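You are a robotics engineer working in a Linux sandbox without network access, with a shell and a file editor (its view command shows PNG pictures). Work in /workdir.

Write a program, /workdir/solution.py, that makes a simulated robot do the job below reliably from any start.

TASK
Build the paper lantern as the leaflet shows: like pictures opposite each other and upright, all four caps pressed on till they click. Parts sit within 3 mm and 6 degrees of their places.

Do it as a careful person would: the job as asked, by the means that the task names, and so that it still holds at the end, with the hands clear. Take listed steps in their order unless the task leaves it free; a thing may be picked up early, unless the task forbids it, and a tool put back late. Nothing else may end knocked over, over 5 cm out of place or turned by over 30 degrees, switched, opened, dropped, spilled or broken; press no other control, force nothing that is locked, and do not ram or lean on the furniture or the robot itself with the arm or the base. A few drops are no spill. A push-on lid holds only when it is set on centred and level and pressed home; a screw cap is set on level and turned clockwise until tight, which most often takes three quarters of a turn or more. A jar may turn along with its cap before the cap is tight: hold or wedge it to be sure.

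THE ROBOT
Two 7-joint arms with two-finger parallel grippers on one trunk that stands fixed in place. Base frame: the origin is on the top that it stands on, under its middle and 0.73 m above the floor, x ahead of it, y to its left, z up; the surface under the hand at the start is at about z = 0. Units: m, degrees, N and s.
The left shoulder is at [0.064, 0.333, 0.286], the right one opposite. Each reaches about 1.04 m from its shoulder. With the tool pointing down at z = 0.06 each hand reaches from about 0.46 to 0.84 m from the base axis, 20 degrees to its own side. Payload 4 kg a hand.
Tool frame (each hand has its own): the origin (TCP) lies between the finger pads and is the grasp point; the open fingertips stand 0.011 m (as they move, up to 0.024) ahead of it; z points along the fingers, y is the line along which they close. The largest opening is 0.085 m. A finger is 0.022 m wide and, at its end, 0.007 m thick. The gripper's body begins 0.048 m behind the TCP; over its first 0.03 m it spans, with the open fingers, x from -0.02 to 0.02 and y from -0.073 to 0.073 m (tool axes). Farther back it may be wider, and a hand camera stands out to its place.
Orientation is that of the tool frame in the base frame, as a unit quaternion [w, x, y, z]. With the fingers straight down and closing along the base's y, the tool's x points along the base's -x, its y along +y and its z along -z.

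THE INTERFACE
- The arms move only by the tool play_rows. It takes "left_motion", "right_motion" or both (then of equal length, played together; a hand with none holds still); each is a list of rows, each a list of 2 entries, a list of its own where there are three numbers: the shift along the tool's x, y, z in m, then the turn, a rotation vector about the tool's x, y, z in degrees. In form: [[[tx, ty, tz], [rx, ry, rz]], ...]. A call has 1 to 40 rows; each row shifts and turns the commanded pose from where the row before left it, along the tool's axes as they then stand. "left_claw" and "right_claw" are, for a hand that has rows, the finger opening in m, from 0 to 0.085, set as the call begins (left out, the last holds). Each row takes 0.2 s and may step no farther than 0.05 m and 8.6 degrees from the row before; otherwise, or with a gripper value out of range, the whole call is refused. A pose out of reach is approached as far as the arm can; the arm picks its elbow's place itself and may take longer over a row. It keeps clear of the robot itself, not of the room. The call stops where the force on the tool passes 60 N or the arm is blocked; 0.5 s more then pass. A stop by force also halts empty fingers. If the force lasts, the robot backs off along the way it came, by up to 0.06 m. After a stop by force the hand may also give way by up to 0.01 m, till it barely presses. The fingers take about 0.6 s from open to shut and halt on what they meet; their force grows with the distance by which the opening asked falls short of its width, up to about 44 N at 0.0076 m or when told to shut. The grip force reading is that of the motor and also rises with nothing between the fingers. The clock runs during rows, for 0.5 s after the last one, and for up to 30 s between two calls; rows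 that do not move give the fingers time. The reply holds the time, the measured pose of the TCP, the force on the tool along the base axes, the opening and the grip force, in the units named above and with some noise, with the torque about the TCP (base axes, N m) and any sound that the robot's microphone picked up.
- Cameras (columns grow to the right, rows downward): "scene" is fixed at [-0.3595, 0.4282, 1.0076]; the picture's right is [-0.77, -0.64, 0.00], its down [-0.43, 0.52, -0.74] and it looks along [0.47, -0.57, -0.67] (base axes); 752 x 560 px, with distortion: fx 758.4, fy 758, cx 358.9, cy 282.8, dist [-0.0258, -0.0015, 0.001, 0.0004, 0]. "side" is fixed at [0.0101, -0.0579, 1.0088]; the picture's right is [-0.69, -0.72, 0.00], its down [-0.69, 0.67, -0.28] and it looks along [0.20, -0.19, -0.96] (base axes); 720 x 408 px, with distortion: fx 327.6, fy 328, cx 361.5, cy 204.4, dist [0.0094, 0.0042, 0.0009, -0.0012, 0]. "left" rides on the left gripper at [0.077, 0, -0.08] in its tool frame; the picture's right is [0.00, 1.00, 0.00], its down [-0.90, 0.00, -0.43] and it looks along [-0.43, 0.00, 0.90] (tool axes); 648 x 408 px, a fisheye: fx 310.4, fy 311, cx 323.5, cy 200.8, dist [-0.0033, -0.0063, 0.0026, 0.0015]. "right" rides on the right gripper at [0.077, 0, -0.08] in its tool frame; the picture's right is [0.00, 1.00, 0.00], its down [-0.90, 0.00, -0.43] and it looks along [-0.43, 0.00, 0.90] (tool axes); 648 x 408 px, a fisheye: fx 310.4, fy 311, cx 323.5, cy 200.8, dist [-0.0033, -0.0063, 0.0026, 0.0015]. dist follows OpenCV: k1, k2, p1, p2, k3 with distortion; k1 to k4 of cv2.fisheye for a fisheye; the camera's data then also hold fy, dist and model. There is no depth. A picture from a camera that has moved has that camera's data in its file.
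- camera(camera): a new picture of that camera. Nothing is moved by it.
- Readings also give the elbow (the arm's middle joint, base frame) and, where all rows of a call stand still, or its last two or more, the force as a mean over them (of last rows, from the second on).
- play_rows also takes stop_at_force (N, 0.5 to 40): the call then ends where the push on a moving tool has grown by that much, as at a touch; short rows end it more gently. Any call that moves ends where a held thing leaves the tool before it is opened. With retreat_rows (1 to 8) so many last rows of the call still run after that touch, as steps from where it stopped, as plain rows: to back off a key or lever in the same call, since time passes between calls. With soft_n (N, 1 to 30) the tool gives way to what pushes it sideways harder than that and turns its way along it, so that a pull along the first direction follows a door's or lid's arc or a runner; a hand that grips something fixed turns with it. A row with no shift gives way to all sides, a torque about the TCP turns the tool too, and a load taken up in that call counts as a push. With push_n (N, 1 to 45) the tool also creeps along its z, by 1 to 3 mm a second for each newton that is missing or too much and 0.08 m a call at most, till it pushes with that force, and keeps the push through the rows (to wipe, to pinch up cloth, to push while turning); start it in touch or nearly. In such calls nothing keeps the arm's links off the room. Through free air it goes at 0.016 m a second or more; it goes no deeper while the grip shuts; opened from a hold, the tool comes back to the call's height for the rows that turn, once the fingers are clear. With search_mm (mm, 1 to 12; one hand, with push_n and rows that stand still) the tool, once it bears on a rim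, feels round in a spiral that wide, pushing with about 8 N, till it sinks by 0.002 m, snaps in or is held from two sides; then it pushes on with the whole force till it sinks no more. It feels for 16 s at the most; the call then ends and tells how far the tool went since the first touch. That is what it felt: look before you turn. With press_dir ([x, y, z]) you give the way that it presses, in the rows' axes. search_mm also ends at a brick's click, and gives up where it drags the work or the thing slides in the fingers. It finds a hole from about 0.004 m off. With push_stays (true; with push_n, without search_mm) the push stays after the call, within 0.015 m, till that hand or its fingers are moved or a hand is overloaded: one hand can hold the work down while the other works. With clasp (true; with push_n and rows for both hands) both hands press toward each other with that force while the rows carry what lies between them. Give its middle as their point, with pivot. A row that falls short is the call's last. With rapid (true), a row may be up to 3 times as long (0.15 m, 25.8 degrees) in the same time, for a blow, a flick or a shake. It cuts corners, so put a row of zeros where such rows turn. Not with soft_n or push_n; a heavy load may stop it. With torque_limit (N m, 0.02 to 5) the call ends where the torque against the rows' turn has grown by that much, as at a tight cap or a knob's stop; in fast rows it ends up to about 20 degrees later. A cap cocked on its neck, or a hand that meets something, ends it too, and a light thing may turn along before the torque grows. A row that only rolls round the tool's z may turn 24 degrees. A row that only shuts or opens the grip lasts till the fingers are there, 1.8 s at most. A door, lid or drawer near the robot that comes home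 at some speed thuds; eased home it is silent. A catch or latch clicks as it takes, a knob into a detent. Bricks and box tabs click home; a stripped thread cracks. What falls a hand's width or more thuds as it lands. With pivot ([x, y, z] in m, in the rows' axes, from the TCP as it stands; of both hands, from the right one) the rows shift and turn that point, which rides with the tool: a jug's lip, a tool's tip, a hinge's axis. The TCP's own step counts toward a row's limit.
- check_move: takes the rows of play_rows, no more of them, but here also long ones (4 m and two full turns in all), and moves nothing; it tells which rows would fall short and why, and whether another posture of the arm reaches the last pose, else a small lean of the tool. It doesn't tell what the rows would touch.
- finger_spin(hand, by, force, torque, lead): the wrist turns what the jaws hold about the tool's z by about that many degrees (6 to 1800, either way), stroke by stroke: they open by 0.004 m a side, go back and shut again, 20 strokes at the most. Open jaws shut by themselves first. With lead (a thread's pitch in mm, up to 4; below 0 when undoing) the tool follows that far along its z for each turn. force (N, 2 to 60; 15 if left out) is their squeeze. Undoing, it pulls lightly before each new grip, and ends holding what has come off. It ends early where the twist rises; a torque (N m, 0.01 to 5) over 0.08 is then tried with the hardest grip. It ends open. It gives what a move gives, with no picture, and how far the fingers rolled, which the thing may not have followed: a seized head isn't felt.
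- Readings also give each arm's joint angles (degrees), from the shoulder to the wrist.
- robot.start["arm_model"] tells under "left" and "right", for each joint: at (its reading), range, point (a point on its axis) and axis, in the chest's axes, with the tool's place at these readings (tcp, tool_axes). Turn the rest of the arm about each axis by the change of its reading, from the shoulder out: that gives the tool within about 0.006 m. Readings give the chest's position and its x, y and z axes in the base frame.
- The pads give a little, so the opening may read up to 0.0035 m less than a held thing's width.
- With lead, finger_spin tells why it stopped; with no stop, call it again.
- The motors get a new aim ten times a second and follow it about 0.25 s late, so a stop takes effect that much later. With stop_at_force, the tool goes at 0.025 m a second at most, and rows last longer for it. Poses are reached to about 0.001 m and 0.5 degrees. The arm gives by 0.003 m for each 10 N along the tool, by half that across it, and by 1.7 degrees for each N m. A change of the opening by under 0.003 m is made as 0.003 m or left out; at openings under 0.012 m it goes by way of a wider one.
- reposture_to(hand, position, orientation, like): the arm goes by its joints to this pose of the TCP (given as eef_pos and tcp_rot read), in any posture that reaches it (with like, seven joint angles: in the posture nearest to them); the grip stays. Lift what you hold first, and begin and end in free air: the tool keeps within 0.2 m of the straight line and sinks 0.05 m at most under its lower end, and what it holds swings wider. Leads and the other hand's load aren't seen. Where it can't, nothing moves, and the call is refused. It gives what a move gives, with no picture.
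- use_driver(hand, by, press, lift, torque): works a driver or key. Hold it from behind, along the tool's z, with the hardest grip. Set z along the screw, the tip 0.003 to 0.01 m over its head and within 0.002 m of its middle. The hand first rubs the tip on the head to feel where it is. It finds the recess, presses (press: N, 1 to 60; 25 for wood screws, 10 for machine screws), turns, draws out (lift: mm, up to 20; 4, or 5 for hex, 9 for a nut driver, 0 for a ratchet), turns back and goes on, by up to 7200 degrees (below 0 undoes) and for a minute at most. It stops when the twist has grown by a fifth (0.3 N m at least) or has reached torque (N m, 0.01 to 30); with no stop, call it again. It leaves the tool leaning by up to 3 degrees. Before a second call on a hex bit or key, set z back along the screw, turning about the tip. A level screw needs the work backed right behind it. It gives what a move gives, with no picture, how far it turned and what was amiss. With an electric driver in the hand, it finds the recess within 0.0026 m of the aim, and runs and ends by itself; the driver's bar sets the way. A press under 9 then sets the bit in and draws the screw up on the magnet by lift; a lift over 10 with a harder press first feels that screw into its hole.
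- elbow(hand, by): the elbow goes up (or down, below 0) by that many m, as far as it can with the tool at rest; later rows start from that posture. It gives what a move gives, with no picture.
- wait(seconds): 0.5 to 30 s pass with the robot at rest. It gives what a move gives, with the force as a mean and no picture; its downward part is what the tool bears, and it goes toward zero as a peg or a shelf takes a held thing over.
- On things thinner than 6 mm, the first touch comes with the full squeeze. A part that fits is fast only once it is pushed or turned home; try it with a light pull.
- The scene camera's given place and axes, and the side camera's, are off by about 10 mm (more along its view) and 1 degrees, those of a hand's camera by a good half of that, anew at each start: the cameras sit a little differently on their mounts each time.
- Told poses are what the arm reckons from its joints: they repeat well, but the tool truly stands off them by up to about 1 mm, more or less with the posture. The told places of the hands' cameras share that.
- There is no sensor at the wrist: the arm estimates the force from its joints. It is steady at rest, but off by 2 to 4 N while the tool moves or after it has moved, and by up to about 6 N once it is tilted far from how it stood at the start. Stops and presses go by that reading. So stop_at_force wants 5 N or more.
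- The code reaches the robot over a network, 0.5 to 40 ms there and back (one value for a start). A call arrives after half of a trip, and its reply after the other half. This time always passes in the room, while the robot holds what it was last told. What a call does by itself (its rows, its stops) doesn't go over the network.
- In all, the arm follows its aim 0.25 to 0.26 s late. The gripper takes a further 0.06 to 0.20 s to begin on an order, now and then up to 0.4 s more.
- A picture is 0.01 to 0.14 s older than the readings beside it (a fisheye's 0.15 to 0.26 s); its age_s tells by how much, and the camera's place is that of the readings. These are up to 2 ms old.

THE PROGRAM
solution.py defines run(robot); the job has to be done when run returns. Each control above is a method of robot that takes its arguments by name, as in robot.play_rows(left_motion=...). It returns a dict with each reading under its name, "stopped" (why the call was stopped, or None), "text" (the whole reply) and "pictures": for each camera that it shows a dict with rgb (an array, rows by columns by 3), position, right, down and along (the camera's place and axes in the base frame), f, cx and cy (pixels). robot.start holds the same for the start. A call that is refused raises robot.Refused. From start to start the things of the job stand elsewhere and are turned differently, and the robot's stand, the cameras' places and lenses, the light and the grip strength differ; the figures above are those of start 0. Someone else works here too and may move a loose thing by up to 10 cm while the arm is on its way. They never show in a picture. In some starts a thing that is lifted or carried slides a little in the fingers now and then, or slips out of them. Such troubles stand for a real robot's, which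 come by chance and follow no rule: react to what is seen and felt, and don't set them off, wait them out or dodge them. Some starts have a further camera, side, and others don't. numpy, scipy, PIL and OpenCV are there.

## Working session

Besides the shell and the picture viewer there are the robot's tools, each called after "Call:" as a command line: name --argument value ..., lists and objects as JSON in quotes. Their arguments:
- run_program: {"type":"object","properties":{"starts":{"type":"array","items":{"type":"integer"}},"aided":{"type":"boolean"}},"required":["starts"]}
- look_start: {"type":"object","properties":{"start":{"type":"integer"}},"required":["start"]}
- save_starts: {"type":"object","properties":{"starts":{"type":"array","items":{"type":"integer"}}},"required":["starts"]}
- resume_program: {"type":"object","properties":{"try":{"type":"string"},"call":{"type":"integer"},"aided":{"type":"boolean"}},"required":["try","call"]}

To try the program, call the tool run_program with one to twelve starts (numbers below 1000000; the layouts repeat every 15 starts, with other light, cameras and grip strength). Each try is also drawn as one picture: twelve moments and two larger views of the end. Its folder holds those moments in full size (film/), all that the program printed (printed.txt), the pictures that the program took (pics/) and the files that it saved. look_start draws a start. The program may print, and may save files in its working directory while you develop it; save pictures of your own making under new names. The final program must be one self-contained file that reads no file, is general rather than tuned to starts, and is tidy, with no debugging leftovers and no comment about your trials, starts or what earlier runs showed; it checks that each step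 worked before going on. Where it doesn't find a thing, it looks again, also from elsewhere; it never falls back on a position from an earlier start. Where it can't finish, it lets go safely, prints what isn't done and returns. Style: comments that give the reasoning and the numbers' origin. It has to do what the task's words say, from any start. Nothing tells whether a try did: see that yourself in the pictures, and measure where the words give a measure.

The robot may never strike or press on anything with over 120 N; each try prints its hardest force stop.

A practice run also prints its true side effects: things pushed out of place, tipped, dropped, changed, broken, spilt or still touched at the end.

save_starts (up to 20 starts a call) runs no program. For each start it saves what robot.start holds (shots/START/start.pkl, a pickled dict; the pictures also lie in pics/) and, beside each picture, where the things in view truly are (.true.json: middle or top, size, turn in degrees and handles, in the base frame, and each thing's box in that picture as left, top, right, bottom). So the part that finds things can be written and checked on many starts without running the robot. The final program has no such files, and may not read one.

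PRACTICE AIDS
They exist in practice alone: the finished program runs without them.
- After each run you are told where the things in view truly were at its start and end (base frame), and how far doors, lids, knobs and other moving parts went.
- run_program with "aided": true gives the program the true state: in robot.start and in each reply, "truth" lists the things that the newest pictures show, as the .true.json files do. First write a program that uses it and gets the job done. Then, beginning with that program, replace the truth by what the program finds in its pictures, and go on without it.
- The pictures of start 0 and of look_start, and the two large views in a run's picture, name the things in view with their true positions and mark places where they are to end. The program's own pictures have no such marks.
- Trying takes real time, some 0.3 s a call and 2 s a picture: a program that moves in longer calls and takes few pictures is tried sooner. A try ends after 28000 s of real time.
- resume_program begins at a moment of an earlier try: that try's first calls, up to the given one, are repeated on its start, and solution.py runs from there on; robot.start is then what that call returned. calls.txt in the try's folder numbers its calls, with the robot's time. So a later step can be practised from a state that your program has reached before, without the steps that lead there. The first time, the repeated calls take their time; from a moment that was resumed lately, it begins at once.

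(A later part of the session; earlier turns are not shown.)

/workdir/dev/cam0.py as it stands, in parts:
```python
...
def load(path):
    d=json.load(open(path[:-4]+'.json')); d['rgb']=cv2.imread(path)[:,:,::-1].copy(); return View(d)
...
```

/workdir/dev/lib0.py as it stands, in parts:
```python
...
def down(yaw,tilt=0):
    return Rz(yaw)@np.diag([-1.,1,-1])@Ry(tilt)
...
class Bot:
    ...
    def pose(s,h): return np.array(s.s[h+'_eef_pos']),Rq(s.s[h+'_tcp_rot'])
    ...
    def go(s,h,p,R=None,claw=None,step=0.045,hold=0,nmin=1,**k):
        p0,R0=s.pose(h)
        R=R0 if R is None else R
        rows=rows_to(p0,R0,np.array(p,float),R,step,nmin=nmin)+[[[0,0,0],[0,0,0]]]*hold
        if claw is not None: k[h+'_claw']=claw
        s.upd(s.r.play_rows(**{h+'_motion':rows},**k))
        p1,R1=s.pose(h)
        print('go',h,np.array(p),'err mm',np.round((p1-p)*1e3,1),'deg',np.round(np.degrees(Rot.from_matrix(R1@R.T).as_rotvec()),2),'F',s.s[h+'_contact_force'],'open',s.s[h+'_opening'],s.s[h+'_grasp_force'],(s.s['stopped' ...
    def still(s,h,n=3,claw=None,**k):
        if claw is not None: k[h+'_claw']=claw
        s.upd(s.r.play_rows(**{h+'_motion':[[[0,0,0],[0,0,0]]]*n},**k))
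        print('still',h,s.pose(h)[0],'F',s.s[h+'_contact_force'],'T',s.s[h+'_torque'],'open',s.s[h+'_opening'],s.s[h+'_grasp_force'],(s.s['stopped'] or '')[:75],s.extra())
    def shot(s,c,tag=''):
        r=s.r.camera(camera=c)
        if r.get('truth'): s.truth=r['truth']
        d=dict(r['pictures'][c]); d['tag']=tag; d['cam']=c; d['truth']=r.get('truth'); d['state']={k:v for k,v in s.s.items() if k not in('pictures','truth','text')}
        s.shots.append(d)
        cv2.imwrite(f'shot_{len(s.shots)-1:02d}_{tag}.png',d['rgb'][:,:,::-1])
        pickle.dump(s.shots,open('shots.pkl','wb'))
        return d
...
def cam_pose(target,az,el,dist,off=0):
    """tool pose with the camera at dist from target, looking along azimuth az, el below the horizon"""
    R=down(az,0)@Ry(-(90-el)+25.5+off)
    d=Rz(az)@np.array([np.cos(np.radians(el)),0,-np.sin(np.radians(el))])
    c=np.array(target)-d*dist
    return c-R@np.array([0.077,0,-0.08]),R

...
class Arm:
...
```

```bash
cd /workdir; cat dev/lib0.py; cat dev/cam0.py; cat dev/layouts.py
```

```text
Run 009 (8 starts layout 13, aided, blind): grip strength 24-43 N; start 58: candle moved 9cm by someone + crown left the tool on lift; start 13: cap ended 22cm off. Cap NOT home = centre z .182 (home .180): weak grip lets cap ride up, fingertips bear on crown. truth in replies is live.
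import numpy as np, time, os, pickle, cv2
from scipy.spatial.transform import Rotation as Rot
np.set_printoptions(precision=4,suppress=True,linewidth=200)
def Rq(q): return Rot.from_quat([q[1],q[2],q[3],q[0]]).as_matrix()
def Rz(a): return Rot.from_euler('z',a,degrees=True).as_matrix()
def Ry(a): return Rot.from_euler('y',a,degrees=True).as_matrix()
def Rx(a): return Rot.from_euler('x',a,degrees=True).as_matrix()
def down(yaw,tilt=0):
    return Rz(yaw)@np.diag([-1.,1,-1])@Ry(tilt)
def rows_to(p0,R0,p1,R1,step=0.045,ang=8,nmin=1):
    rv=Rot.from_matrix(R0.T@R1).as_rotvec()
    n=int(max(nmin,np.ceil(np.linalg.norm(p1-p0)/step),np.ceil(np.degrees(np.linalg.norm(rv))/ang)))
    out=[];R=R0
    for i in range(n):
        out.append([(R.T@(p1-p0)/n).tolist(),np.degrees(rv/n).tolist()]);R=R@Rot.from_rotvec(rv/n).as_matrix()
    return out
class Bot:
    def __init__(s,robot):
        s.r=robot; s.s=robot.start; s.shots=[]; s.truth=robot.start.get('truth')
    def pose(s,h): return np.array(s.s[h+'_eef_pos']),Rq(s.s[h+'_tcp_rot'])
    def upd(s,r):
        s.s=r
        if r.get('truth'): s.truth=r['truth']
    def extra(s):
        keep=[l for l in s.s['text'].split('\n') if not l.startswith(('left_','right_','chest','time_s','left joints','right joints'))]
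        return ' | '.join(k[:90] for k in keep if not k.startswith('stopped'))
    def go(s,h,p,R=None,claw=None,step=0.045,hold=0,nmin=1,**k):
        p0,R0=s.pose(h)
        R=R0 if R is None else R
        rows=rows_to(p0,R0,np.array(p,float),R,step,nmin=nmin)+[[[0,0,0],[0,0,0]]]*hold
        if claw is not None: k[h+'_claw']=claw
        s.upd(s.r.play_rows(**{h+'_motion':rows},**k))
        p1,R1=s.pose(h)
        print('go',h,np.array(p),'err mm',np.round((p1-p)*1e3,1),'deg',np.round(np.degrees(Rot.from_matrix(R1@R.T).as_rotvec()),2),'F',s.s[h+'_contact_force'],'open',s.s[h+'_opening'],s.s[h+'_grasp_force'],(s.s['stopped'] or '')[:75],s.extra())
    def still(s,h,n=3,claw=None,**k):
        if claw is not None: k[h+'_claw']=claw
        s.upd(s.r.play_rows(**{h+'_motion':[[[0,0,0],[0,0,0]]]*n},**k))
        print('still',h,s.pose(h)[0],'F',s.s[h+'_contact_force'],'T',s.s[h+'_torque'],'open',s.s[h+'_opening'],s.s[h+'_grasp_force'],(s.s['stopped'] or '')[:75],s.extra())
    def shot(s,c,tag=''):
        r=s.r.camera(camera=c)
        if r.get('truth'): s.truth=r['truth']
        d=dict(r['pictures'][c]); d['tag']=tag; d['cam']=c; d['truth']=r.get('truth'); d['state']={k:v for k,v in s.s.items() if k not in('pictures','truth','text')}
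        s.shots.append(d)
        cv2.imwrite(f'shot_{len(s.shots)-1:02d}_{tag}.png',d['rgb'][:,:,::-1])
        pickle.dump(s.shots,open('shots.pkl','wb'))
        return d
    def things(s,name): return [t for t in s.truth if name in t['name']]
def cam_pose(target,az,el,dist,off=0):
    """tool pose with the camera at dist from target, looking along azimuth az, el below the horizon"""
    R=down(az,0)@Ry(-(90-el)+25.5+off)
    d=Rz(az)@np.array([np.cos(np.radians(el)),0,-np.sin(np.radians(el))])
    c=np.array(target)-d*dist
    return c-R@np.array([0.077,0,-0.08]),R

def rodrigues(a,ang):
    K=np.array([[0,-a[2],a[1]],[a[2],0,-a[0]],[-a[1],a[0],0]])
    return np.eye(3)+np.sin(ang)[:,None,None]*K+(1-np.cos(ang))[:,None,None]*(K@K)
class Arm:
    def __init__(s,m,chest):
        P=np.array(m['point'])+chest;A=np.array(m['axis'],float);A/=np.linalg.norm(A,axis=1)[:,None];t=np.array(m['tcp'])+chest;T=np.array(m['tool_axes']).T
        for i in range(7):
            R=Rot.from_rotvec(-np.radians(m['at'][i])*A[i]).as_matrix()
            P[i+1:]=(P[i+1:]-P[i])@R.T+P[i];A[i+1:]=A[i+1:]@R.T;t=R@(t-P[i])+P[i];T=R@T
        s.P,s.A,s.t,s.T=P,A,t,Rot.from_matrix(T).as_matrix()
        s.lim=np.array(m['range']); s.sg=np.sign(A[[0,2,4,6],2])
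        s.S=np.array([P[0,0],P[0,1],P[1,2]]); s.a=P[3,2]-P[1,2]; s.b=P[5,2]-P[3,2]; s.c=t[2]-P[5,2]
    def fk(s,q):
        q=np.radians(np.atleast_2d(q)); n=len(q); R=np.tile(np.eye(3),(n,1,1)); p=np.tile(s.P[0],(n,1)); pts=[];ax=[]
        for i in range(7):
            pts.append(p);ax.append(R@s.A[i]);R=R@rodrigues(s.A[i],q[:,i]); p=p+R@((s.P[i+1] if i<6 else s.t)-s.P[i])
        return np.stack(pts,1),np.stack(ax,1),p,R@s.T
    def ik(s,p,R,psi=np.arange(-70,71,10.)):
        W=p-s.c*R[:,2]; d=W-s.S; L=np.linalg.norm(d); d=d/L
        ca=(s.a**2+L*L-s.b**2)/(2*s.a*L)
        if abs(ca)>=1: return np.zeros((0,7)),np.zeros(0)
        up=np.array([0,0,1.])-d[2]*d; up/=np.linalg.norm(up); side=np.cross(d,up); ps=np.radians(psi)
        u=ca*d+np.sqrt(1-ca*ca)*(np.cos(ps)[:,None]*up+np.sin(ps)[:,None]*side)
        f=(W-s.S-s.a*u)/s.b; n=np.cross(u,f); n/=np.linalg.norm(n,axis=1)[:,None]
        Ru=np.stack([np.cross(n,u),n,u],2); Rf=np.stack([np.cross(n,f),n,f],2); Rw=Rf.transpose(0,2,1)@R@s.T.T
        def zyz(M,sg): return np.arctan2(sg*M[:,1,2],sg*M[:,0,2]),sg*np.arccos(np.clip(M[:,2,2],-1,1)),np.arctan2(sg*M[:,2,1],-sg*M[:,2,0])
        q4=np.arccos(np.clip((u*f).sum(1),-1,1)); out=[]
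        for s1 in (1,-1):
            a=zyz(Ru,s1)
            for s2 in (1,-1):
                b=zyz(Rw,s2); out.append(np.stack([a[0]*s.sg[0],a[1],a[2]*s.sg[1],q4,b[0]*s.sg[2],b[1],b[2]*s.sg[3]],1))
        return np.degrees(np.vstack(out)),np.tile(psi,4)
    def margin(s,q): return np.minimum(q-s.lim[:,0],s.lim[:,1]-q).min(-1)
    def best(s,p,R):
        q,psi=s.ik(p,R)
        if not len(q): return None
        m=s.margin(q); c=np.abs(psi)+3*np.maximum(0,25-m)+1000*(m<2)+20*(q[:,1]<0)+60*(q[:,5]<0)
        i=c.argmin()
        return q[i] if m[i]>=2 else None
def quat(R):
    x,y,z,w=Rot.from_matrix(R).as_quat(); return [float(w),float(x),float(y),float(z)]
def _repost(s,h,p,R,q=None):
    if not hasattr(s,'arms'):
        m=pickle.load(open('/workdir/shots/0/start.pkl','rb'))
        s.arms={k:Arm(m['arm_model'][k],np.array(m['chest position'])) for k in('left','right')}
    if q is None: q=s.arms[h].best(np.array(p),R)
    t=s.s['time_s']
    try: s.upd(s.r.reposture_to(hand=h,position=[float(x) for x in p],orientation=quat(R),**({} if q is None else {'like':[float(x) for x in q]})))
    except s.r.Refused as e: print('REFUSED',e,q); return False
    p1,R1=s.pose(h)
    print('rep',h,np.array(p),'like',None if q is None else np.round(q),'got',s.s[h+'_joint angles'],'err',np.round((p1-p)*1e3,1),np.round(np.degrees(Rot.from_matrix(R1@R.T).as_rotvec()),2),'dt %.1f'%(s.s['time_s']-t),(s.s['stopped'] or '')[:75],s.extra())
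    return True
Bot.repost=_repost
import sys; sys.path.insert(0,'/workdir/dev')
from lib0 import *
import json
from scipy.optimize import least_squares
from scipy.ndimage import map_coordinates
class View:
    def __init__(s,d):
        s.rgb=d['rgb']; s.pos=np.array(d['position'],float); s.R=Rot.from_matrix(np.array([d['right'],d['down'],d['along']]).T).as_matrix()
        s.f=np.array([d['f'],d.get('fy',d['f'])]); s.c=np.array([d['cx'],d['cy']]); s.k=np.array(d.get('dist',np.zeros(5))); s.fish=d.get('model')=='fisheye'
        s.pos0,s.R0=s.pos.copy(),s.R.copy()
    def mount(s,m):
        s.pos=s.pos0+s.R0@m[:3]; s.R=s.R0@Rot.from_rotvec(m[3:6]).as_matrix(); return s
    def project(s,P):
        c=(np.asarray(P,float)-s.pos)@s.R; k=s.k
        if s.fish:
            r=np.hypot(c[...,0],c[...,1])+1e-12; t=np.arctan2(r,c[...,2]); t2=t*t
            return c[...,:2]*(t*(1+t2*(k[0]+t2*(k[1]+t2*(k[2]+t2*k[3]))))/r)[...,None]*s.f+s.c
        z=np.maximum(c[...,2],1e-3); x=c[...,0]/z;y=c[...,1]/z;r2=x*x+y*y; g=1+r2*(k[0]+r2*(k[1]+r2*k[4]))
        return np.stack([x*g+2*k[2]*x*y+k[3]*(r2+2*x*x),y*g+k[2]*(r2+2*y*y)+2*k[3]*x*y],-1)*s.f+s.c
    def ray(s,uv):
        m=(np.asarray(uv,float)-s.c)/s.f; k=s.k
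        if s.fish:
            r=np.linalg.norm(m,axis=-1)+1e-12; t=r.copy()
            for _ in range(8):
                t2=t*t; t=r/(1+t2*(k[0]+t2*(k[1]+t2*(k[2]+t2*k[3]))))
            d=np.concatenate([m*(np.sin(t)/r)[...,None],np.cos(t)[...,None]],-1)
        else:
            u=cv2.undistortPoints(m.reshape(-1,1,2),np.eye(3),k).reshape(m.shape); d=np.concatenate([u,np.ones(u.shape[:-1]+(1,))],-1); d/=np.linalg.norm(d,axis=-1,keepdims=True)
        return d@s.R.T
    def on(s,uv,z):
        d=s.ray(uv); return s.pos+d*((z-s.pos[2])/d[...,2])[...,None]
    def rect(s,o,ex,ey,w,h,mm=0.25):
        """picture of the plane through o, w x h mm"""
        x=(np.arange(int(w/mm))+.5)*mm-w/2; y=(np.arange(int(h/mm))+.5)*mm-h/2
        P=np.array(o)+x[None,:,None]*1e-3*np.array(ex)+y[:,None,None]*1e-3*np.array(ey)
        uv=s.project(P).astype(np.float32)
        return cv2.remap(s.rgb,uv[...,0],uv[...,1],cv2.INTER_CUBIC)
def load(path):
    d=json.load(open(path[:-4]+'.json')); d['rgb']=cv2.imread(path)[:,:,::-1].copy(); return View(d)
def grid(im,mm,step=5):
    im=im.copy(); h,w=im.shape[:2]
    for k in range(-100,101):
        x=int(round(w/2+k*step/mm-.5)); y=int(round(h/2+k*step/mm-.5)); c=(255,0,0) if k==0 else (0,255,255)
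        if 0<=x<w: im[::4,x]=c
        if 0<=y<h: im[y,::4]=c
    return im
def save(name,im): cv2.imwrite(name,np.ascontiguousarray(im[:,:,::-1]))
import json,glob,pickle,numpy as np
def layout(s):
    seen={}
    for ss in (s,s+15,s+30,s+45):
        for f in glob.glob(f'/workdir/shots/{ss}/pics/*.true.json'):
            for t in json.load(open(f))['things']:
                if not any(k[0]==t['name'] and np.linalg.norm(np.array(k[1])-t['centre'])<0.01 for k in seen):
                    seen[(t['name'],tuple(t['centre']))]=t
    return list(seen.values())
if __name__=='__main__':
    for s in range(15):
        L=layout(s); out=f'{s:2d} '
        for n in ['base','candle','grooved','d panel','crown','cap']:
            out+=n.split()[-1]+':'
            for t in [t for t in L if n in t['name']]:
                c=np.array(t['centre'][:2])
                out+=' %2.0f/%2.0f/%2.0f'%(100*np.linalg.norm(c-[0.06,0.33]),100*np.linalg.norm(c-[0.06,-0.33]),100*np.linalg.norm(c))
            out+=' | '
        print(out)
```

```bash
cd /workdir; cat dev/exp_full_aided.py; ls runs; ls shots/0 shots/0/pics; head -c 3000 /tmp/all.txt
```

```text
import sys; sys.path.insert(0,'/workdir/dev')
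from lib0 import *
def run(robot):
    b=Bot(robot)
    B=np.array([0.4190,-0.0257,0.0]); BY=-152.48
    posts=sorted(b.things('grooved'),key=lambda t:t['centre'][1]); caps=b.things('cap'); crown=b.things('crown')[0]; cand=b.things('candle')[0]
    pans=sorted([t for t in b.things('panel') if 'rack' not in t['name']],key=lambda t:t['name'],reverse=True)
    def wrap(a): return (a+180)%360-180
    def up(h,z):
        p,_=b.pose(h); b.go(h,[p[0],p[1],z])
    def exact(h,p,R):
        b.go(h,p,R,hold=2); b.go(h,p,R,hold=2)
    h='left'
    b.go('right',[0.45,-0.4,0.33])
    # candle (right)
    h='right'; c=np.array(cand['centre'])
    b.repost(h,[c[0],c[1],0.25],down(90)); b.go(h,[c[0],c[1],0.045],down(90),claw=0.07); b.still(h,3,claw=0.03); up(h,0.2)
    b.go(h,[B[0],B[1],0.15],down(90)); exact(h,[B[0],B[1],0.045+0.03],down(90)); b.shot(h,'candle')
    b.go(h,[B[0],B[1],0.045],down(90),stop_at_force=12); b.still(h,3); b.still(h,3,claw=0.07); up(h,0.3); b.go(h,[0.45,-0.35,0.33])
    h='left'
    P=[[0.3518,0.1543],[0.3535,0.2043],[0.3552,0.2543],[0.357,0.3043]]
    for i,t in enumerate(posts):
        k=[0,1,3,2][i]
        c=P[i]; y=88; gy=wrap(y-t['yaw'])
        py=BY+90*k; s=B+Rz(py)@[-0.058,-0.058,0]; ty=wrap(py+gy)
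        if abs(wrap(ty-90))>100 and 0: y+=180; ty+=180
        b.repost(h,[c[0],c[1],0.3],down(y)); b.go(h,[c[0],c[1],0.22],down(y),claw=0.04,hold=2); exact(h,[c[0],c[1],0.145],down(y)); b.still(h,3,claw=0.0)
        up(h,0.36)
        b.repost(h,[s[0],s[1],0.40],down(ty))
        exact(h,[s[0],s[1],0.145+0.016+0.004],down(ty)); b.shot(h,'post')
        b.go(h,[s[0],s[1],0.140],down(ty),stop_at_force=12); b.still(h,3)
        b.still(h,8,push_n=25)
        b.still(h,3,claw=0.04); up(h,0.3)
        b.shot(h,'after')
    def tr(n): print('TRUTH',[(t['name'],t['centre'],t['yaw'],t['tilt'],t['foot_top_z']) for t in b.truth if any(k in t['name'] for k in n)])
    tr(['groov','base'])
    b.go(h,[0.45,0.3,0.33])
    h='right'
    for i,t in enumerate(pans):
        k=[0,2,1,3][i]; y=95
        c=np.array(t['centre']); py=BY+90*k; s=B+Rz(py)@[0,-0.058,0]; ty=wrap(py)
        if abs(wrap(ty-y))>90: ty=wrap(ty+180)
        b.repost(h,[c[0],c[1],0.3],down(y)); b.go(h,[c[0],c[1],0.2],down(y),claw=0.03,hold=2); exact(h,[c[0],c[1],0.135],down(y)); b.shot(h,'panel0'); b.still(h,3,claw=0.0)
        up(h,0.34); b.shot(h,'panel1')
        b.repost(h,[s[0],s[1],0.36],down(ty))
        z=0.135-0.006+0.026
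        exact(h,[s[0],s[1],z+0.132+0.005],down(ty)); b.shot(h,'panel2')
        b.go(h,[s[0],s[1],z+0.11],down(ty),stop_at_force=8); b.go(h,[s[0],s[1],z-0.005],down(ty),stop_at_force=8); b.shot(h,'panel3')
        b.still(h,3,claw=0.02); up(h,0.3)
        b.shot(h,'after'); tr(['panel'])
    b.go(h,[0.45,-0.35,0.33])
    h='left'
    c=np.array([0.546,0.299,0]); y=-64+90; g=c+Rz(y)@[0,0.061,0]; ty=BY+180
    b.repost(h,[g[0],g[1],0.25],down(y)); b.go(h,[g[0],g[1],0.06],down(y),claw=0.05,hold=2); b.go(h,[g[0],g[1],0.01],down(y),stop_at_force=6)
    zt=b.pose(h)[0][2]; exact(h,[g[0],g[1],zt+0.003],down(y)); b.still(h,3,claw=0.0); b.shot(h,'crown0'); up(h,0.3); b.shot(h,'crown1')
    s=B+Rz(ty)@[0,0.061,0]
    b.go(h,[s[0],s[1],0.3],down(ty)); exact(h,[s[0],s[1],zt+0.003+0.185],down(ty)); b.shot(h,'crown2')
    b.go(h,[s[0],s[1],zt+0.15],down(ty),stop_at_force=10); b.shot(h,'crown3'); b.still(h,3,claw=0.05); up(h,0.3); b.shot(h,'after'); tr(['crown'])
    for i,t in enumerate(caps):
        c=np.array(t['centre']); y=90 if i%2 else 0; s=B+Rz(BY+90*i)@[0.058,0.058,0]
        b.repost(h,[c[0],c[1],0.28],down(y)); b.go(h,[c[0],c[1],0.06],down(y),claw=0.035,hold=2); exact(h,[c[0],c[1],0.027],down(y)); b.still(h,3,claw=0.0); b.shot(h,'cap0')
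        up(h,0.28); b.go(h,[s[0],s[1],0.28]); exact(h,[s[0],s[1],0.027+0.186],down(y)); b.shot(h,'cap1')
        b.go(h,[s[0],s[1],0.027+0.16],down(y),stop_at_force=[8,15,25,35][i]); b.still(h,2)
        b.still(h,8,push_n=30); b.shot(h,'cap2'); b.still(h,3,claw=0.035); up(h,0.3); b.shot(h,'after'); tr(['cap'])
002_start9
003_start9
004_start13
005_start13
006_start13
007_start13
008_start28
009_start103
009_start118
009_start13
009_start133
009_start43
009_start58
009_start73
009_start88
shots/0:
pics
start.pkl

shots/0/pics:
000_left.json
000_left.png
000_left.true.json
000_right.json
000_right.png
000_right.true.json
000_scene.json
000_scene.png
000_scene.true.json
000_side.json
000_side.png
000_side.true.json
== start 0 ['scene', 'right', 'left', 'side'] [0.3724, -0.057, 0.2739] [0.4056, -0.5085, 0.3527] [0.0, -0.0, 0.2857] [54.3, 27.0, 5.4, 77.2, -2.5, 75.8, 131.0] [0.5, 11.1, 35.1, 87.3, -6.6, 83.5, -145.2] [0.06, 0.33, -0.1283] [0.06, -0.33, -0.1283]
    battery candle [0.03, -0.193, 0.036] [0.04, 0.04, 0.072] 2.0 0 
    crown frame [0.061, -0.575, 0.006] [0.152, 0.152, 0.012] -9.0 0 
    fir panel [0.246, 0.029, 0.071] [0.104, 0.005, 0.13] -92.0 2 
    fir panel [0.291, 0.027, 0.071] [0.104, 0.005, 0.13] -92.0 2 
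    grooved post [0.301, -0.541, 0.095] [0.02, 0.02, 0.169] 164.0 0 
    grooved post [0.315, -0.493, 0.095] [0.02, 0.02, 0.169] -106.0 0 
    grooved post [0.329, -0.445, 0.095] [0.02, 0.02, 0.169] -16.0 0 
    grooved post [0.342, -0.397, 0.095] [0.02, 0.02, 0.169] -106.0 0 
    lantern base [0.272, -0.188, 0.013] [0.156, 0.156, 0.026] -66.0 0 
    panel rack [0.266, 0.028, 0.014] [0.132, 0.18, 0.028] -92.0 0 
    post cap [0.028, -0.255, 0.011] [0.022, 0.022, 0.022] 112.0 0 
    post cap [0.059, -0.069, 0.011] [0.022, 0.022, 0.022] -114.0 0 
    post cap [0.141, -0.434, 0.011] [0.022, 0.022, 0.022] -18.0 0 
    post cap [0.17, -0.352, 0.011] [0.022, 0.022, 0.022] 143.0 0 
    toadstool panel [0.201, 0.03, 0.071] [0.104, 0.005, 0.13] -92.0 2 
    toadstool panel [0.336, 0.026, 0.071] [0.104, 0.005, 0.13] -92.0 2 
== start 1 ['scene', 'right', 'left', 'side'] [0.4505, 0.0891, 0.3144] [0.4832, -0.2499, 0.2542] [0.0001, 0.0, 0.2857] [17.3, 22.4, -21.6, 78.7, 8.1, 80.4, 141.4] [-26.5, 30.0, -57.5, 91.6, 26.2, 72.9, 144.5] [0.06, 0.33, -0.1283] [0.06, -0.33, -0.1283]
    battery candle [0.104, -0.151, 0.036] [0.04, 0.04, 0.072] -104.0 0 
    crown frame [0.094, -0.49, 0.006] [0.152, 0.152, 0.012] 14.0 0 
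    fir panel [0.251, 0.139, 0.071] [0.104, 0.005, 0.13] -90.0 2 
    fir panel [0.296, 0.139, 0.071] [0.104, 0.005, 0.13] -90.0 2 
    grooved post [0.289, -0.468, 0.095] [0.02, 0.02, 0.169] 164.0 0 
    grooved post [0.303, -0.42, 0.095] [0.02, 0.02, 0.169] -106.0 0 
    grooved post [0.317, -0.372, 0.095] [0.02, 0.02, 0.169] -16.0 0 
    grooved post [0.331, -0.324, 0.095] [0.02, 0.02, 0.169] -106.0 0 
    lantern base [0.276, -0.162, 0.013] [0.156, 0.156, 0.026] -162.0 0 
    paper lantern leaflet [0.515, -0.074, 0.133] [0.42, 0.193, 0.265] -86.0 0 
    post cap [0.049, -0.189, 0.011] [0.022, 0.022, 0.022] -118.0 0 
    post cap [0.09, 0.031, 0.011] [0.022, 0.022, 0.022] -101.0 0 
    post cap [0.099, 0.167, 0.011] [0.022, 0.022, 0.022] 59.0 0 
    post cap [0.126, -0.009, 0.011] [0.022, 0.022, 0.022] -177.0 0 
    toadstool panel [0.206, 0.139, 0.071] [0.104, 0.005, 0.13] -90.0 2 
    toadstool panel [0.341, 0.139, 0.071] [0.104, 0.005, 0.13] -90.0 2 
== start 2 ['scene', 'right', 'left', 'side'] [0.4742, 0.6221, 0.2776] [0.3688, 0.0741, 0.3526] [-0.0001, -0.0, 0.2858] [-19.7, 29.4, 26.5, 74.9, -12.9, 78.6, -134.2] [54.5, 27.4, 3.7, 62.1, -1.7, 90.6, 128.8] [0.06, 0.33, -0.1283] [0.06, -0.33, -0.1283]
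    battery candle [0.283, 0.047, 0
```

```bash
cd /workdir; cat > /tmp/mont.py <<'E'
import cv2,numpy as np,sys
def mont(files,cols,w,out):
    ims=[]
    for f in files:
        im=cv2.imread(f) if isinstance(f,str) else f
        h=int(round(w*im.shape[0]/im.shape[1])); ims.append(cv2.resize(im,(w,h),interpolation=cv2.INTER_AREA))
    H=max(i.shape[0] for i in ims)
    ims=[np.vstack([i,np.zeros((H-i.shape[0],w,3),np.uint8)]) for i in ims]
    while len(ims)%cols: ims.append(np.zeros_like(ims[0]))
    cv2.imwrite(out,np.vstack([np.hstack(ims[i:i+cols]) for i in range(0,len(ims),cols)]))
E
cp /tmp/mont.py dev/mont.py; python -c "
import sys; sys.path.insert(0,'dev')
from mont import *
mont([f'shots/{s}/pics/000_scene.png' for s in range(15)],4,500,'/tmp/m1.png')
mont([f'shots/{s}/pics/000_side.png' for s in range(15)],3,660,'/tmp/m2.png')
"
```

```text
(no output)
```

View /tmp/m1.png

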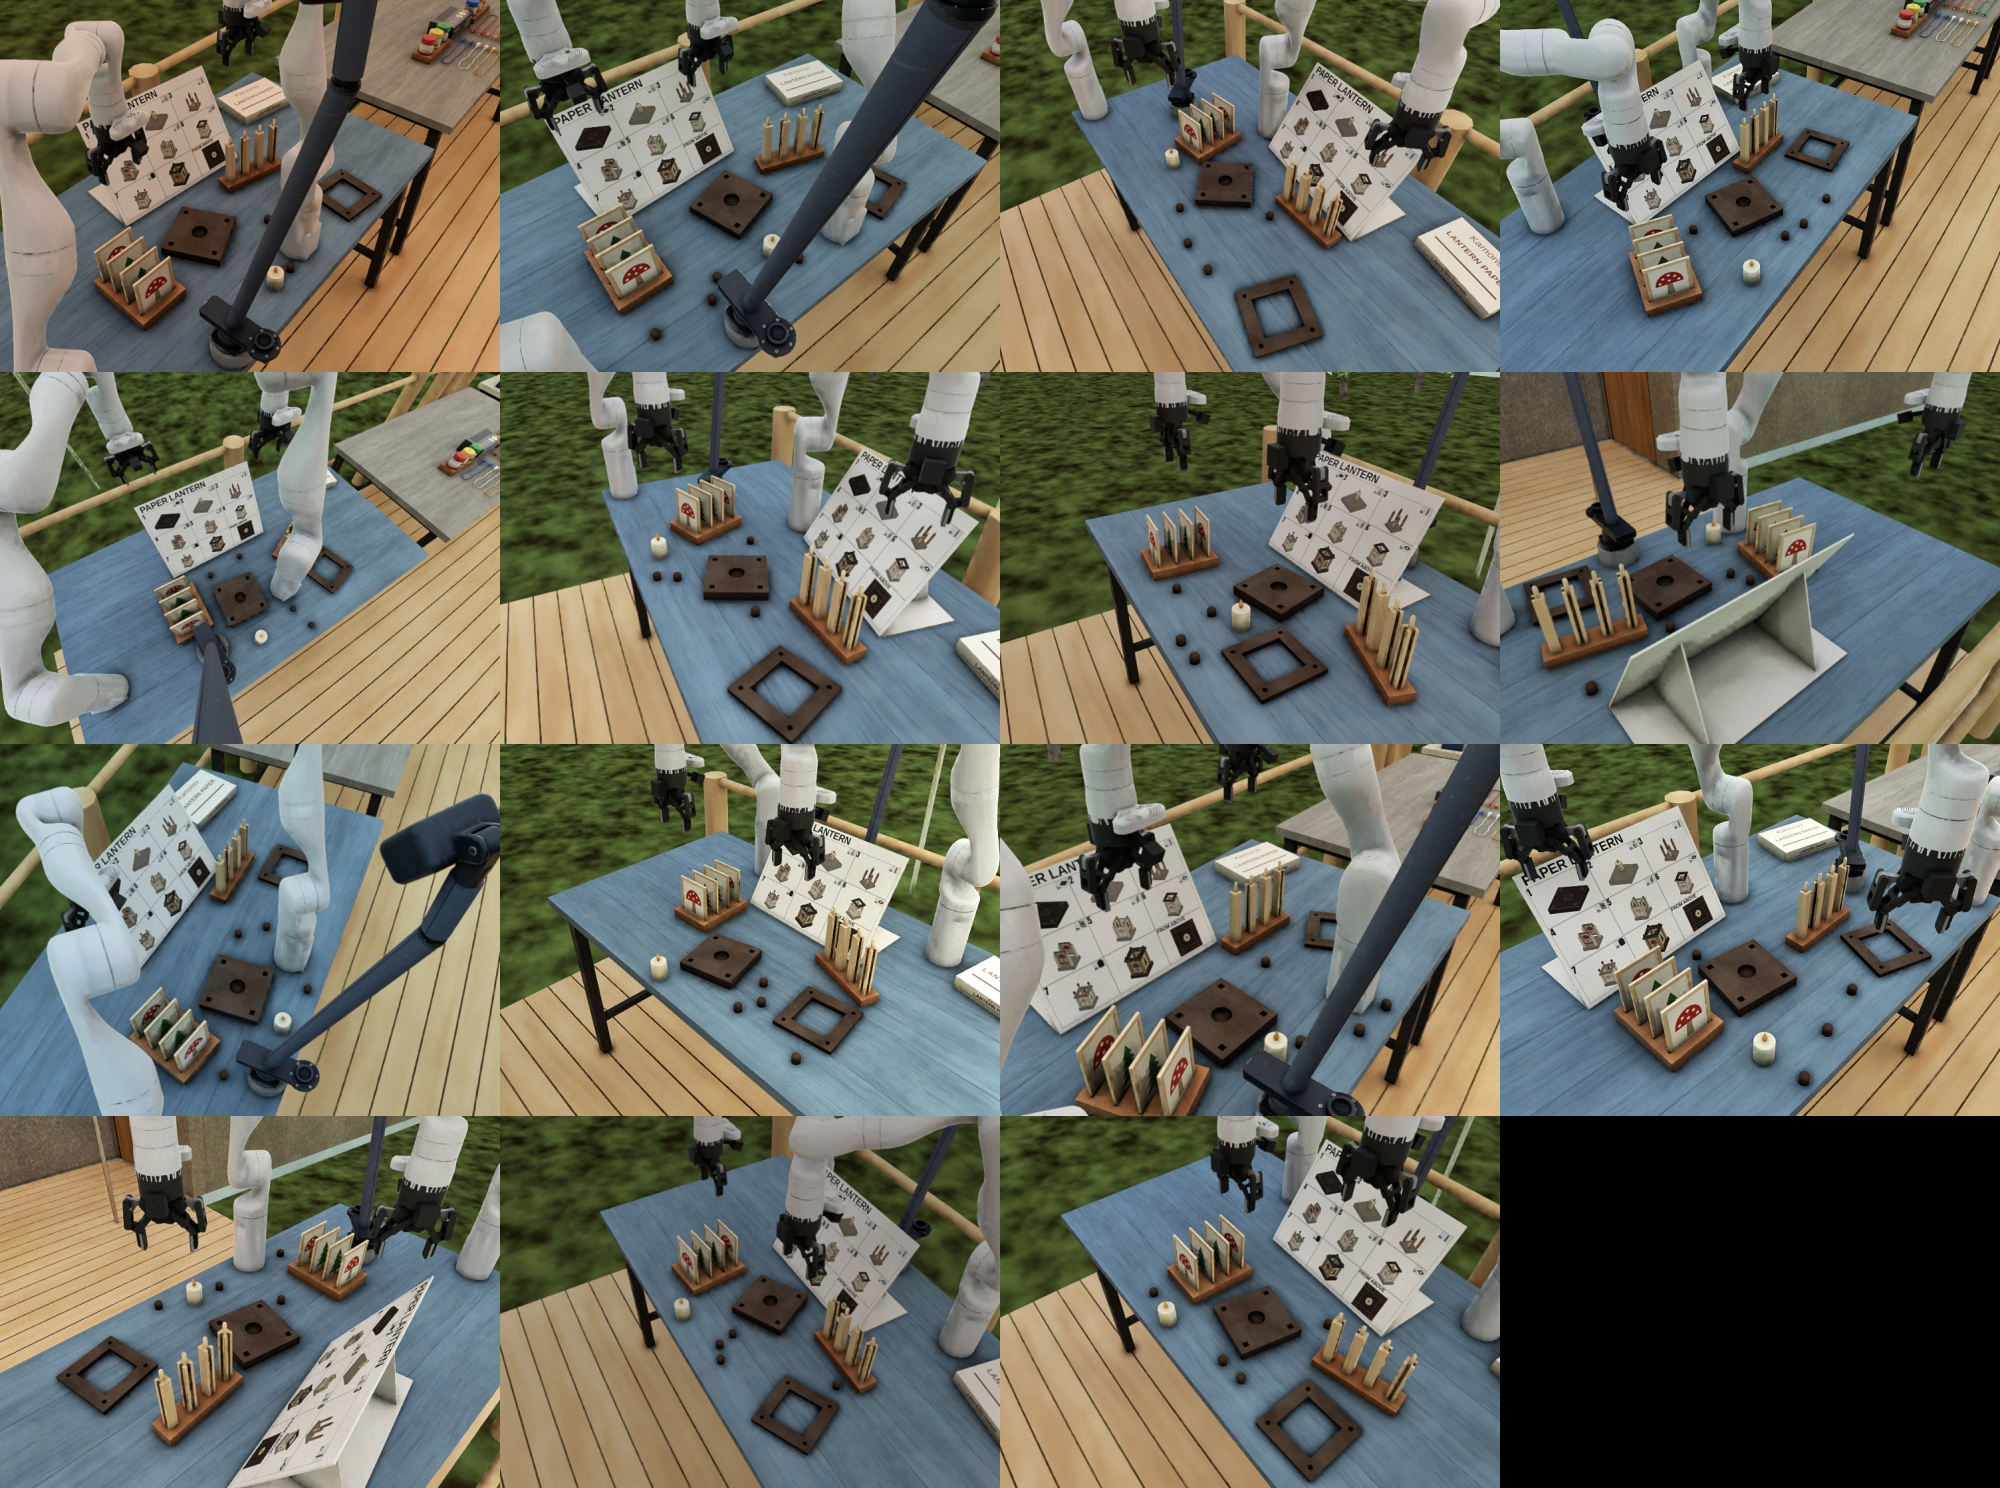

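```bash
cd /workdir; python -c "
import sys; sys.path.insert(0,'dev')
from lib0 import *
m=pickle.load(open('shots/0/start.pkl','rb'))
print(m.keys())
for k in('left','right'):
    a=Arm(m['arm_model'][k],np.array(m['chest position']))
    print(a.lim.T); print(a.P); print(a.A); print(a.t,a.T,a.S,a.a,a.b,a.c)
print(m['arm_model']['left'].keys())
print({k:v for k,v in m['pictures']['left'].items() if k!='rgb'})
import json
print(json.load(open('shots/1/pics/000_scene.true.json'))['things'][:3])
"; ls runs/008_start28 runs/008_start28/pics | head -120 | tr '\n' ' '
```

```text
dict_keys(['stopped', 'text', 'time_s', 'left_eef_pos', 'left_tcp_rot', 'left_contact_force', 'left_torque', 'left_opening', 'left_grasp_force', 'left_joint angles', 'left_elbow', 'right_eef_pos', 'right_tcp_rot', 'right_contact_force', 'right_torque', 'right_opening', 'right_grasp_force', 'right_joint angles', 'right_elbow', 'chest position', 'chest axes', 'pictures', 'arm_model'])
[[-175. -126. -175.    2. -175. -117. -175.]
 [ 175.  126.  175.  145.  175.  117.  175.]]
[[0.06   0.33   0.1574]
 [0.0601 0.3354 0.2857]
 [0.0601 0.3417 0.4961]
 [0.06   0.3354 0.7065]
 [0.0601 0.329  0.9149]
 [0.06   0.3288 1.0209]
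 [0.06   0.3287 1.1884]]
[[ 0.      0.     -1.    ]
 [ 0.0001  1.      0.    ]
 [ 0.0001  0.0001  1.    ]
 [ 0.0001  1.     -0.    ]
 [ 0.0001  0.      1.    ]
 [ 0.0002  1.     -0.    ]
 [ 0.0002  0.      1.    ]]
[0.0601 0.3287 1.3304] [[-1.     -0.0002  0.0002]
 [ 0.0002 -1.      0.0001]
 [ 0.0002  0.0001  1.    ]] [0.06   0.33   0.2857] 0.42080906730992534 0.314349629071743 0.30950051090571984
[[-175. -126. -175.    2. -175. -117. -175.]
 [ 175.  126.  175.  145.  175.  117.  175.]]
[[ 0.06   -0.33    0.1574]
 [ 0.06   -0.3354  0.2857]
 [ 0.06   -0.3417  0.4962]
 [ 0.06   -0.3354  0.7065]
 [ 0.06   -0.3289  0.9149]
 [ 0.0601 -0.3289  1.0208]
 [ 0.0601 -0.3286  1.1882]]
[[ 0.      0.      1.    ]
 [ 0.      1.      0.    ]
 [-0.0001  0.     -1.    ]
 [ 0.0001  1.     -0.    ]
 [ 0.0001  0.     -1.    ]
 [ 0.0002  1.      0.    ]
 [ 0.0001  0.     -1.    ]]
[ 0.06   -0.3287  1.3303] [[-1.     -0.0001 -0.0001]
 [ 0.0001 -1.     -0.    ]
 [-0.0001 -0.      1.    ]] [ 0.06   -0.33    0.2857] 0.42083496456761277 0.31431223956111987 0.30950256305467705
dict_keys(['at', 'range', 'point', 'axis', 'slides', 'tcp', 'tool_axes'])
{'position': array([ 0.2957, -0.057 ,  0.3541]), 'right': array([-0.0027,  1.    , -0.    ]), 'down': array([0.9017, 0.0026, 0.4324]), 'along': array([ 0.4323,  0.0011, -0.9017]), 'f': 310.4, 'cx': 323.5, 'cy': 200.8, 'fy': 311.0, 'dist': array([-0.0033, -0.0063,  0.0026,  0.0015]), 'model': 'fisheye', 'age_s': 0.199}
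[{'name': 'lantern base', 'centre': [0.276, -0.162, 0.013], 'size': [0.156, 0.156, 0.026], 'yaw': -162.0, 'tilt': 0, 'foot_top_z': [0.0, 0.026], 'box': [285, 255, 411, 361]}, {'name': 'battery candle', 'centre': [0.104, -0.151, 0.036], 'size': [0.04, 0.04, 0.072], 'yaw': -104.0, 'tilt': 0, 'foot_top_z': [0.0, 0.072], 'box': [396, 352, 421, 389]}, {'name': 'grooved post', 'centre': [0.331, -0.324, 0.095], 'size': [0.02, 0.02, 0.169], 'yaw': -106.0, 'tilt': 0, 'foot_top_z': [0.01, 0.179], 'box': [393, 176, 411, 247]}]
runs/008_start28: calls.txt film film.png pics printed.txt shot_00_candle.png shot_01_post.png shot_02_after.png shot_03_post.png shot_04_after.png shot_05_post.png shot_06_after.png shot_07_post.png shot_08_after.png shot_09_panel0.png shot_10_panel1.png shot_11_panel2.png shot_12_panel3.png shot_13_after.png shot_14_panel0.png shot_15_panel1.png shot_16_panel2.png shot_17_panel3.png shot_18_after.png shot_19_panel0.png shot_20_panel1.png shot_21_panel2.png shot_22_panel3.png shot_23_after.png shot_24_panel0.png shot_25_panel1.png shot_26_panel2.png shot_27_panel3.png shot_28_after.png shot_29_crown0.png shot_30_crown1.png shot_31_crown2.png shot_32_crown3.png shot_33_after.png shot_34_cap0.png shot_35_cap1.png shot_36_cap2.png shot_37_after.png shot_38_cap0.png shot_39_cap1.png shot_40_cap2.png shot_41_after.png shot_42_cap0.png shot_43_cap1.png shot_44_cap2.png shot_45_after.png shot_46_cap0.png shot_47_cap1.png shot_48_cap2.png shot_49_after.png shots.pkl solution.py  runs/008_start28/pics: 000_left.json 000_left.png 000_right.json 000_right.png 000_scene.json 000_scene.png 000_side.json 000_side.png 011_right.json 011_right.png 031_left.json 031_left.png 039_left.json 039_left.png 052_left.json 052_left.png 060_left.json 060_left.png 073_left.json 073_left.png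 080_left.json 080_left.png 092_left.json 092_left.png 099_left.json 099_left.png 106_right.json 106_right.png 109_right.json 109_right.png 114_right.json 114_right.png 117_right.json 117_right.png 121_right.json 121_right.png 127_right.json 127_right.png 130_right.json 130_right.png 135_right.json 135_right.png 138_right.json 138_right.png 141_right.json 141_right.png 147_right.json 147_right.png 150_right.json 150_right.png 154_right.json 154_right.png 158_right.json 158_right.png 161_right.json 161_right.png 166_right.json 166_right.png 169_right.json 169_right.png 
```

```bash
cd /workdir; cat > solution.py <<'E'
import sys; sys.path.insert(0,'/workdir/dev')
from lib0 import *
def run(robot):
    b=Bot(robot)
    for h in('left','right'):
        p,_=b.pose(h); b.go(h,[p[0],p[1],0.38])
    b.repost('left',[0.45,0.2,0.40],down(0))
    p,R=cam_pose([0.45,0.2,0.5],90,0,0.28)
    b.repost('right',p,R)
    for yaw in (0,90,-90):
        b.repost('left',[0.45,0.2,0.40],down(yaw))
        for o in (0.085,0.035,0.0):
            b.still('left',5,claw=o); b.shot('right',f'g{yaw}_{o}')
            if yaw==0: b.shot('left',f'own_{o}')
    b.shot('scene','scene'); b.shot('side','side')
    p,R=cam_pose([0.2,0.3,0.55],110,0,0.55)
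    b.repost('right',p,R); b.shot('right','arm')
    p,R=cam_pose([0.0,0.0,0.3],170,25,0.5)
    b.repost('right',p,R); b.shot('right','pole')
    p,R=cam_pose([0.0,0.0,0.3],-140,25,0.5)
    b.repost('left',p,R); b.shot('left','pole')
    print(' '*3000)
E
```

```text
(no output)
```

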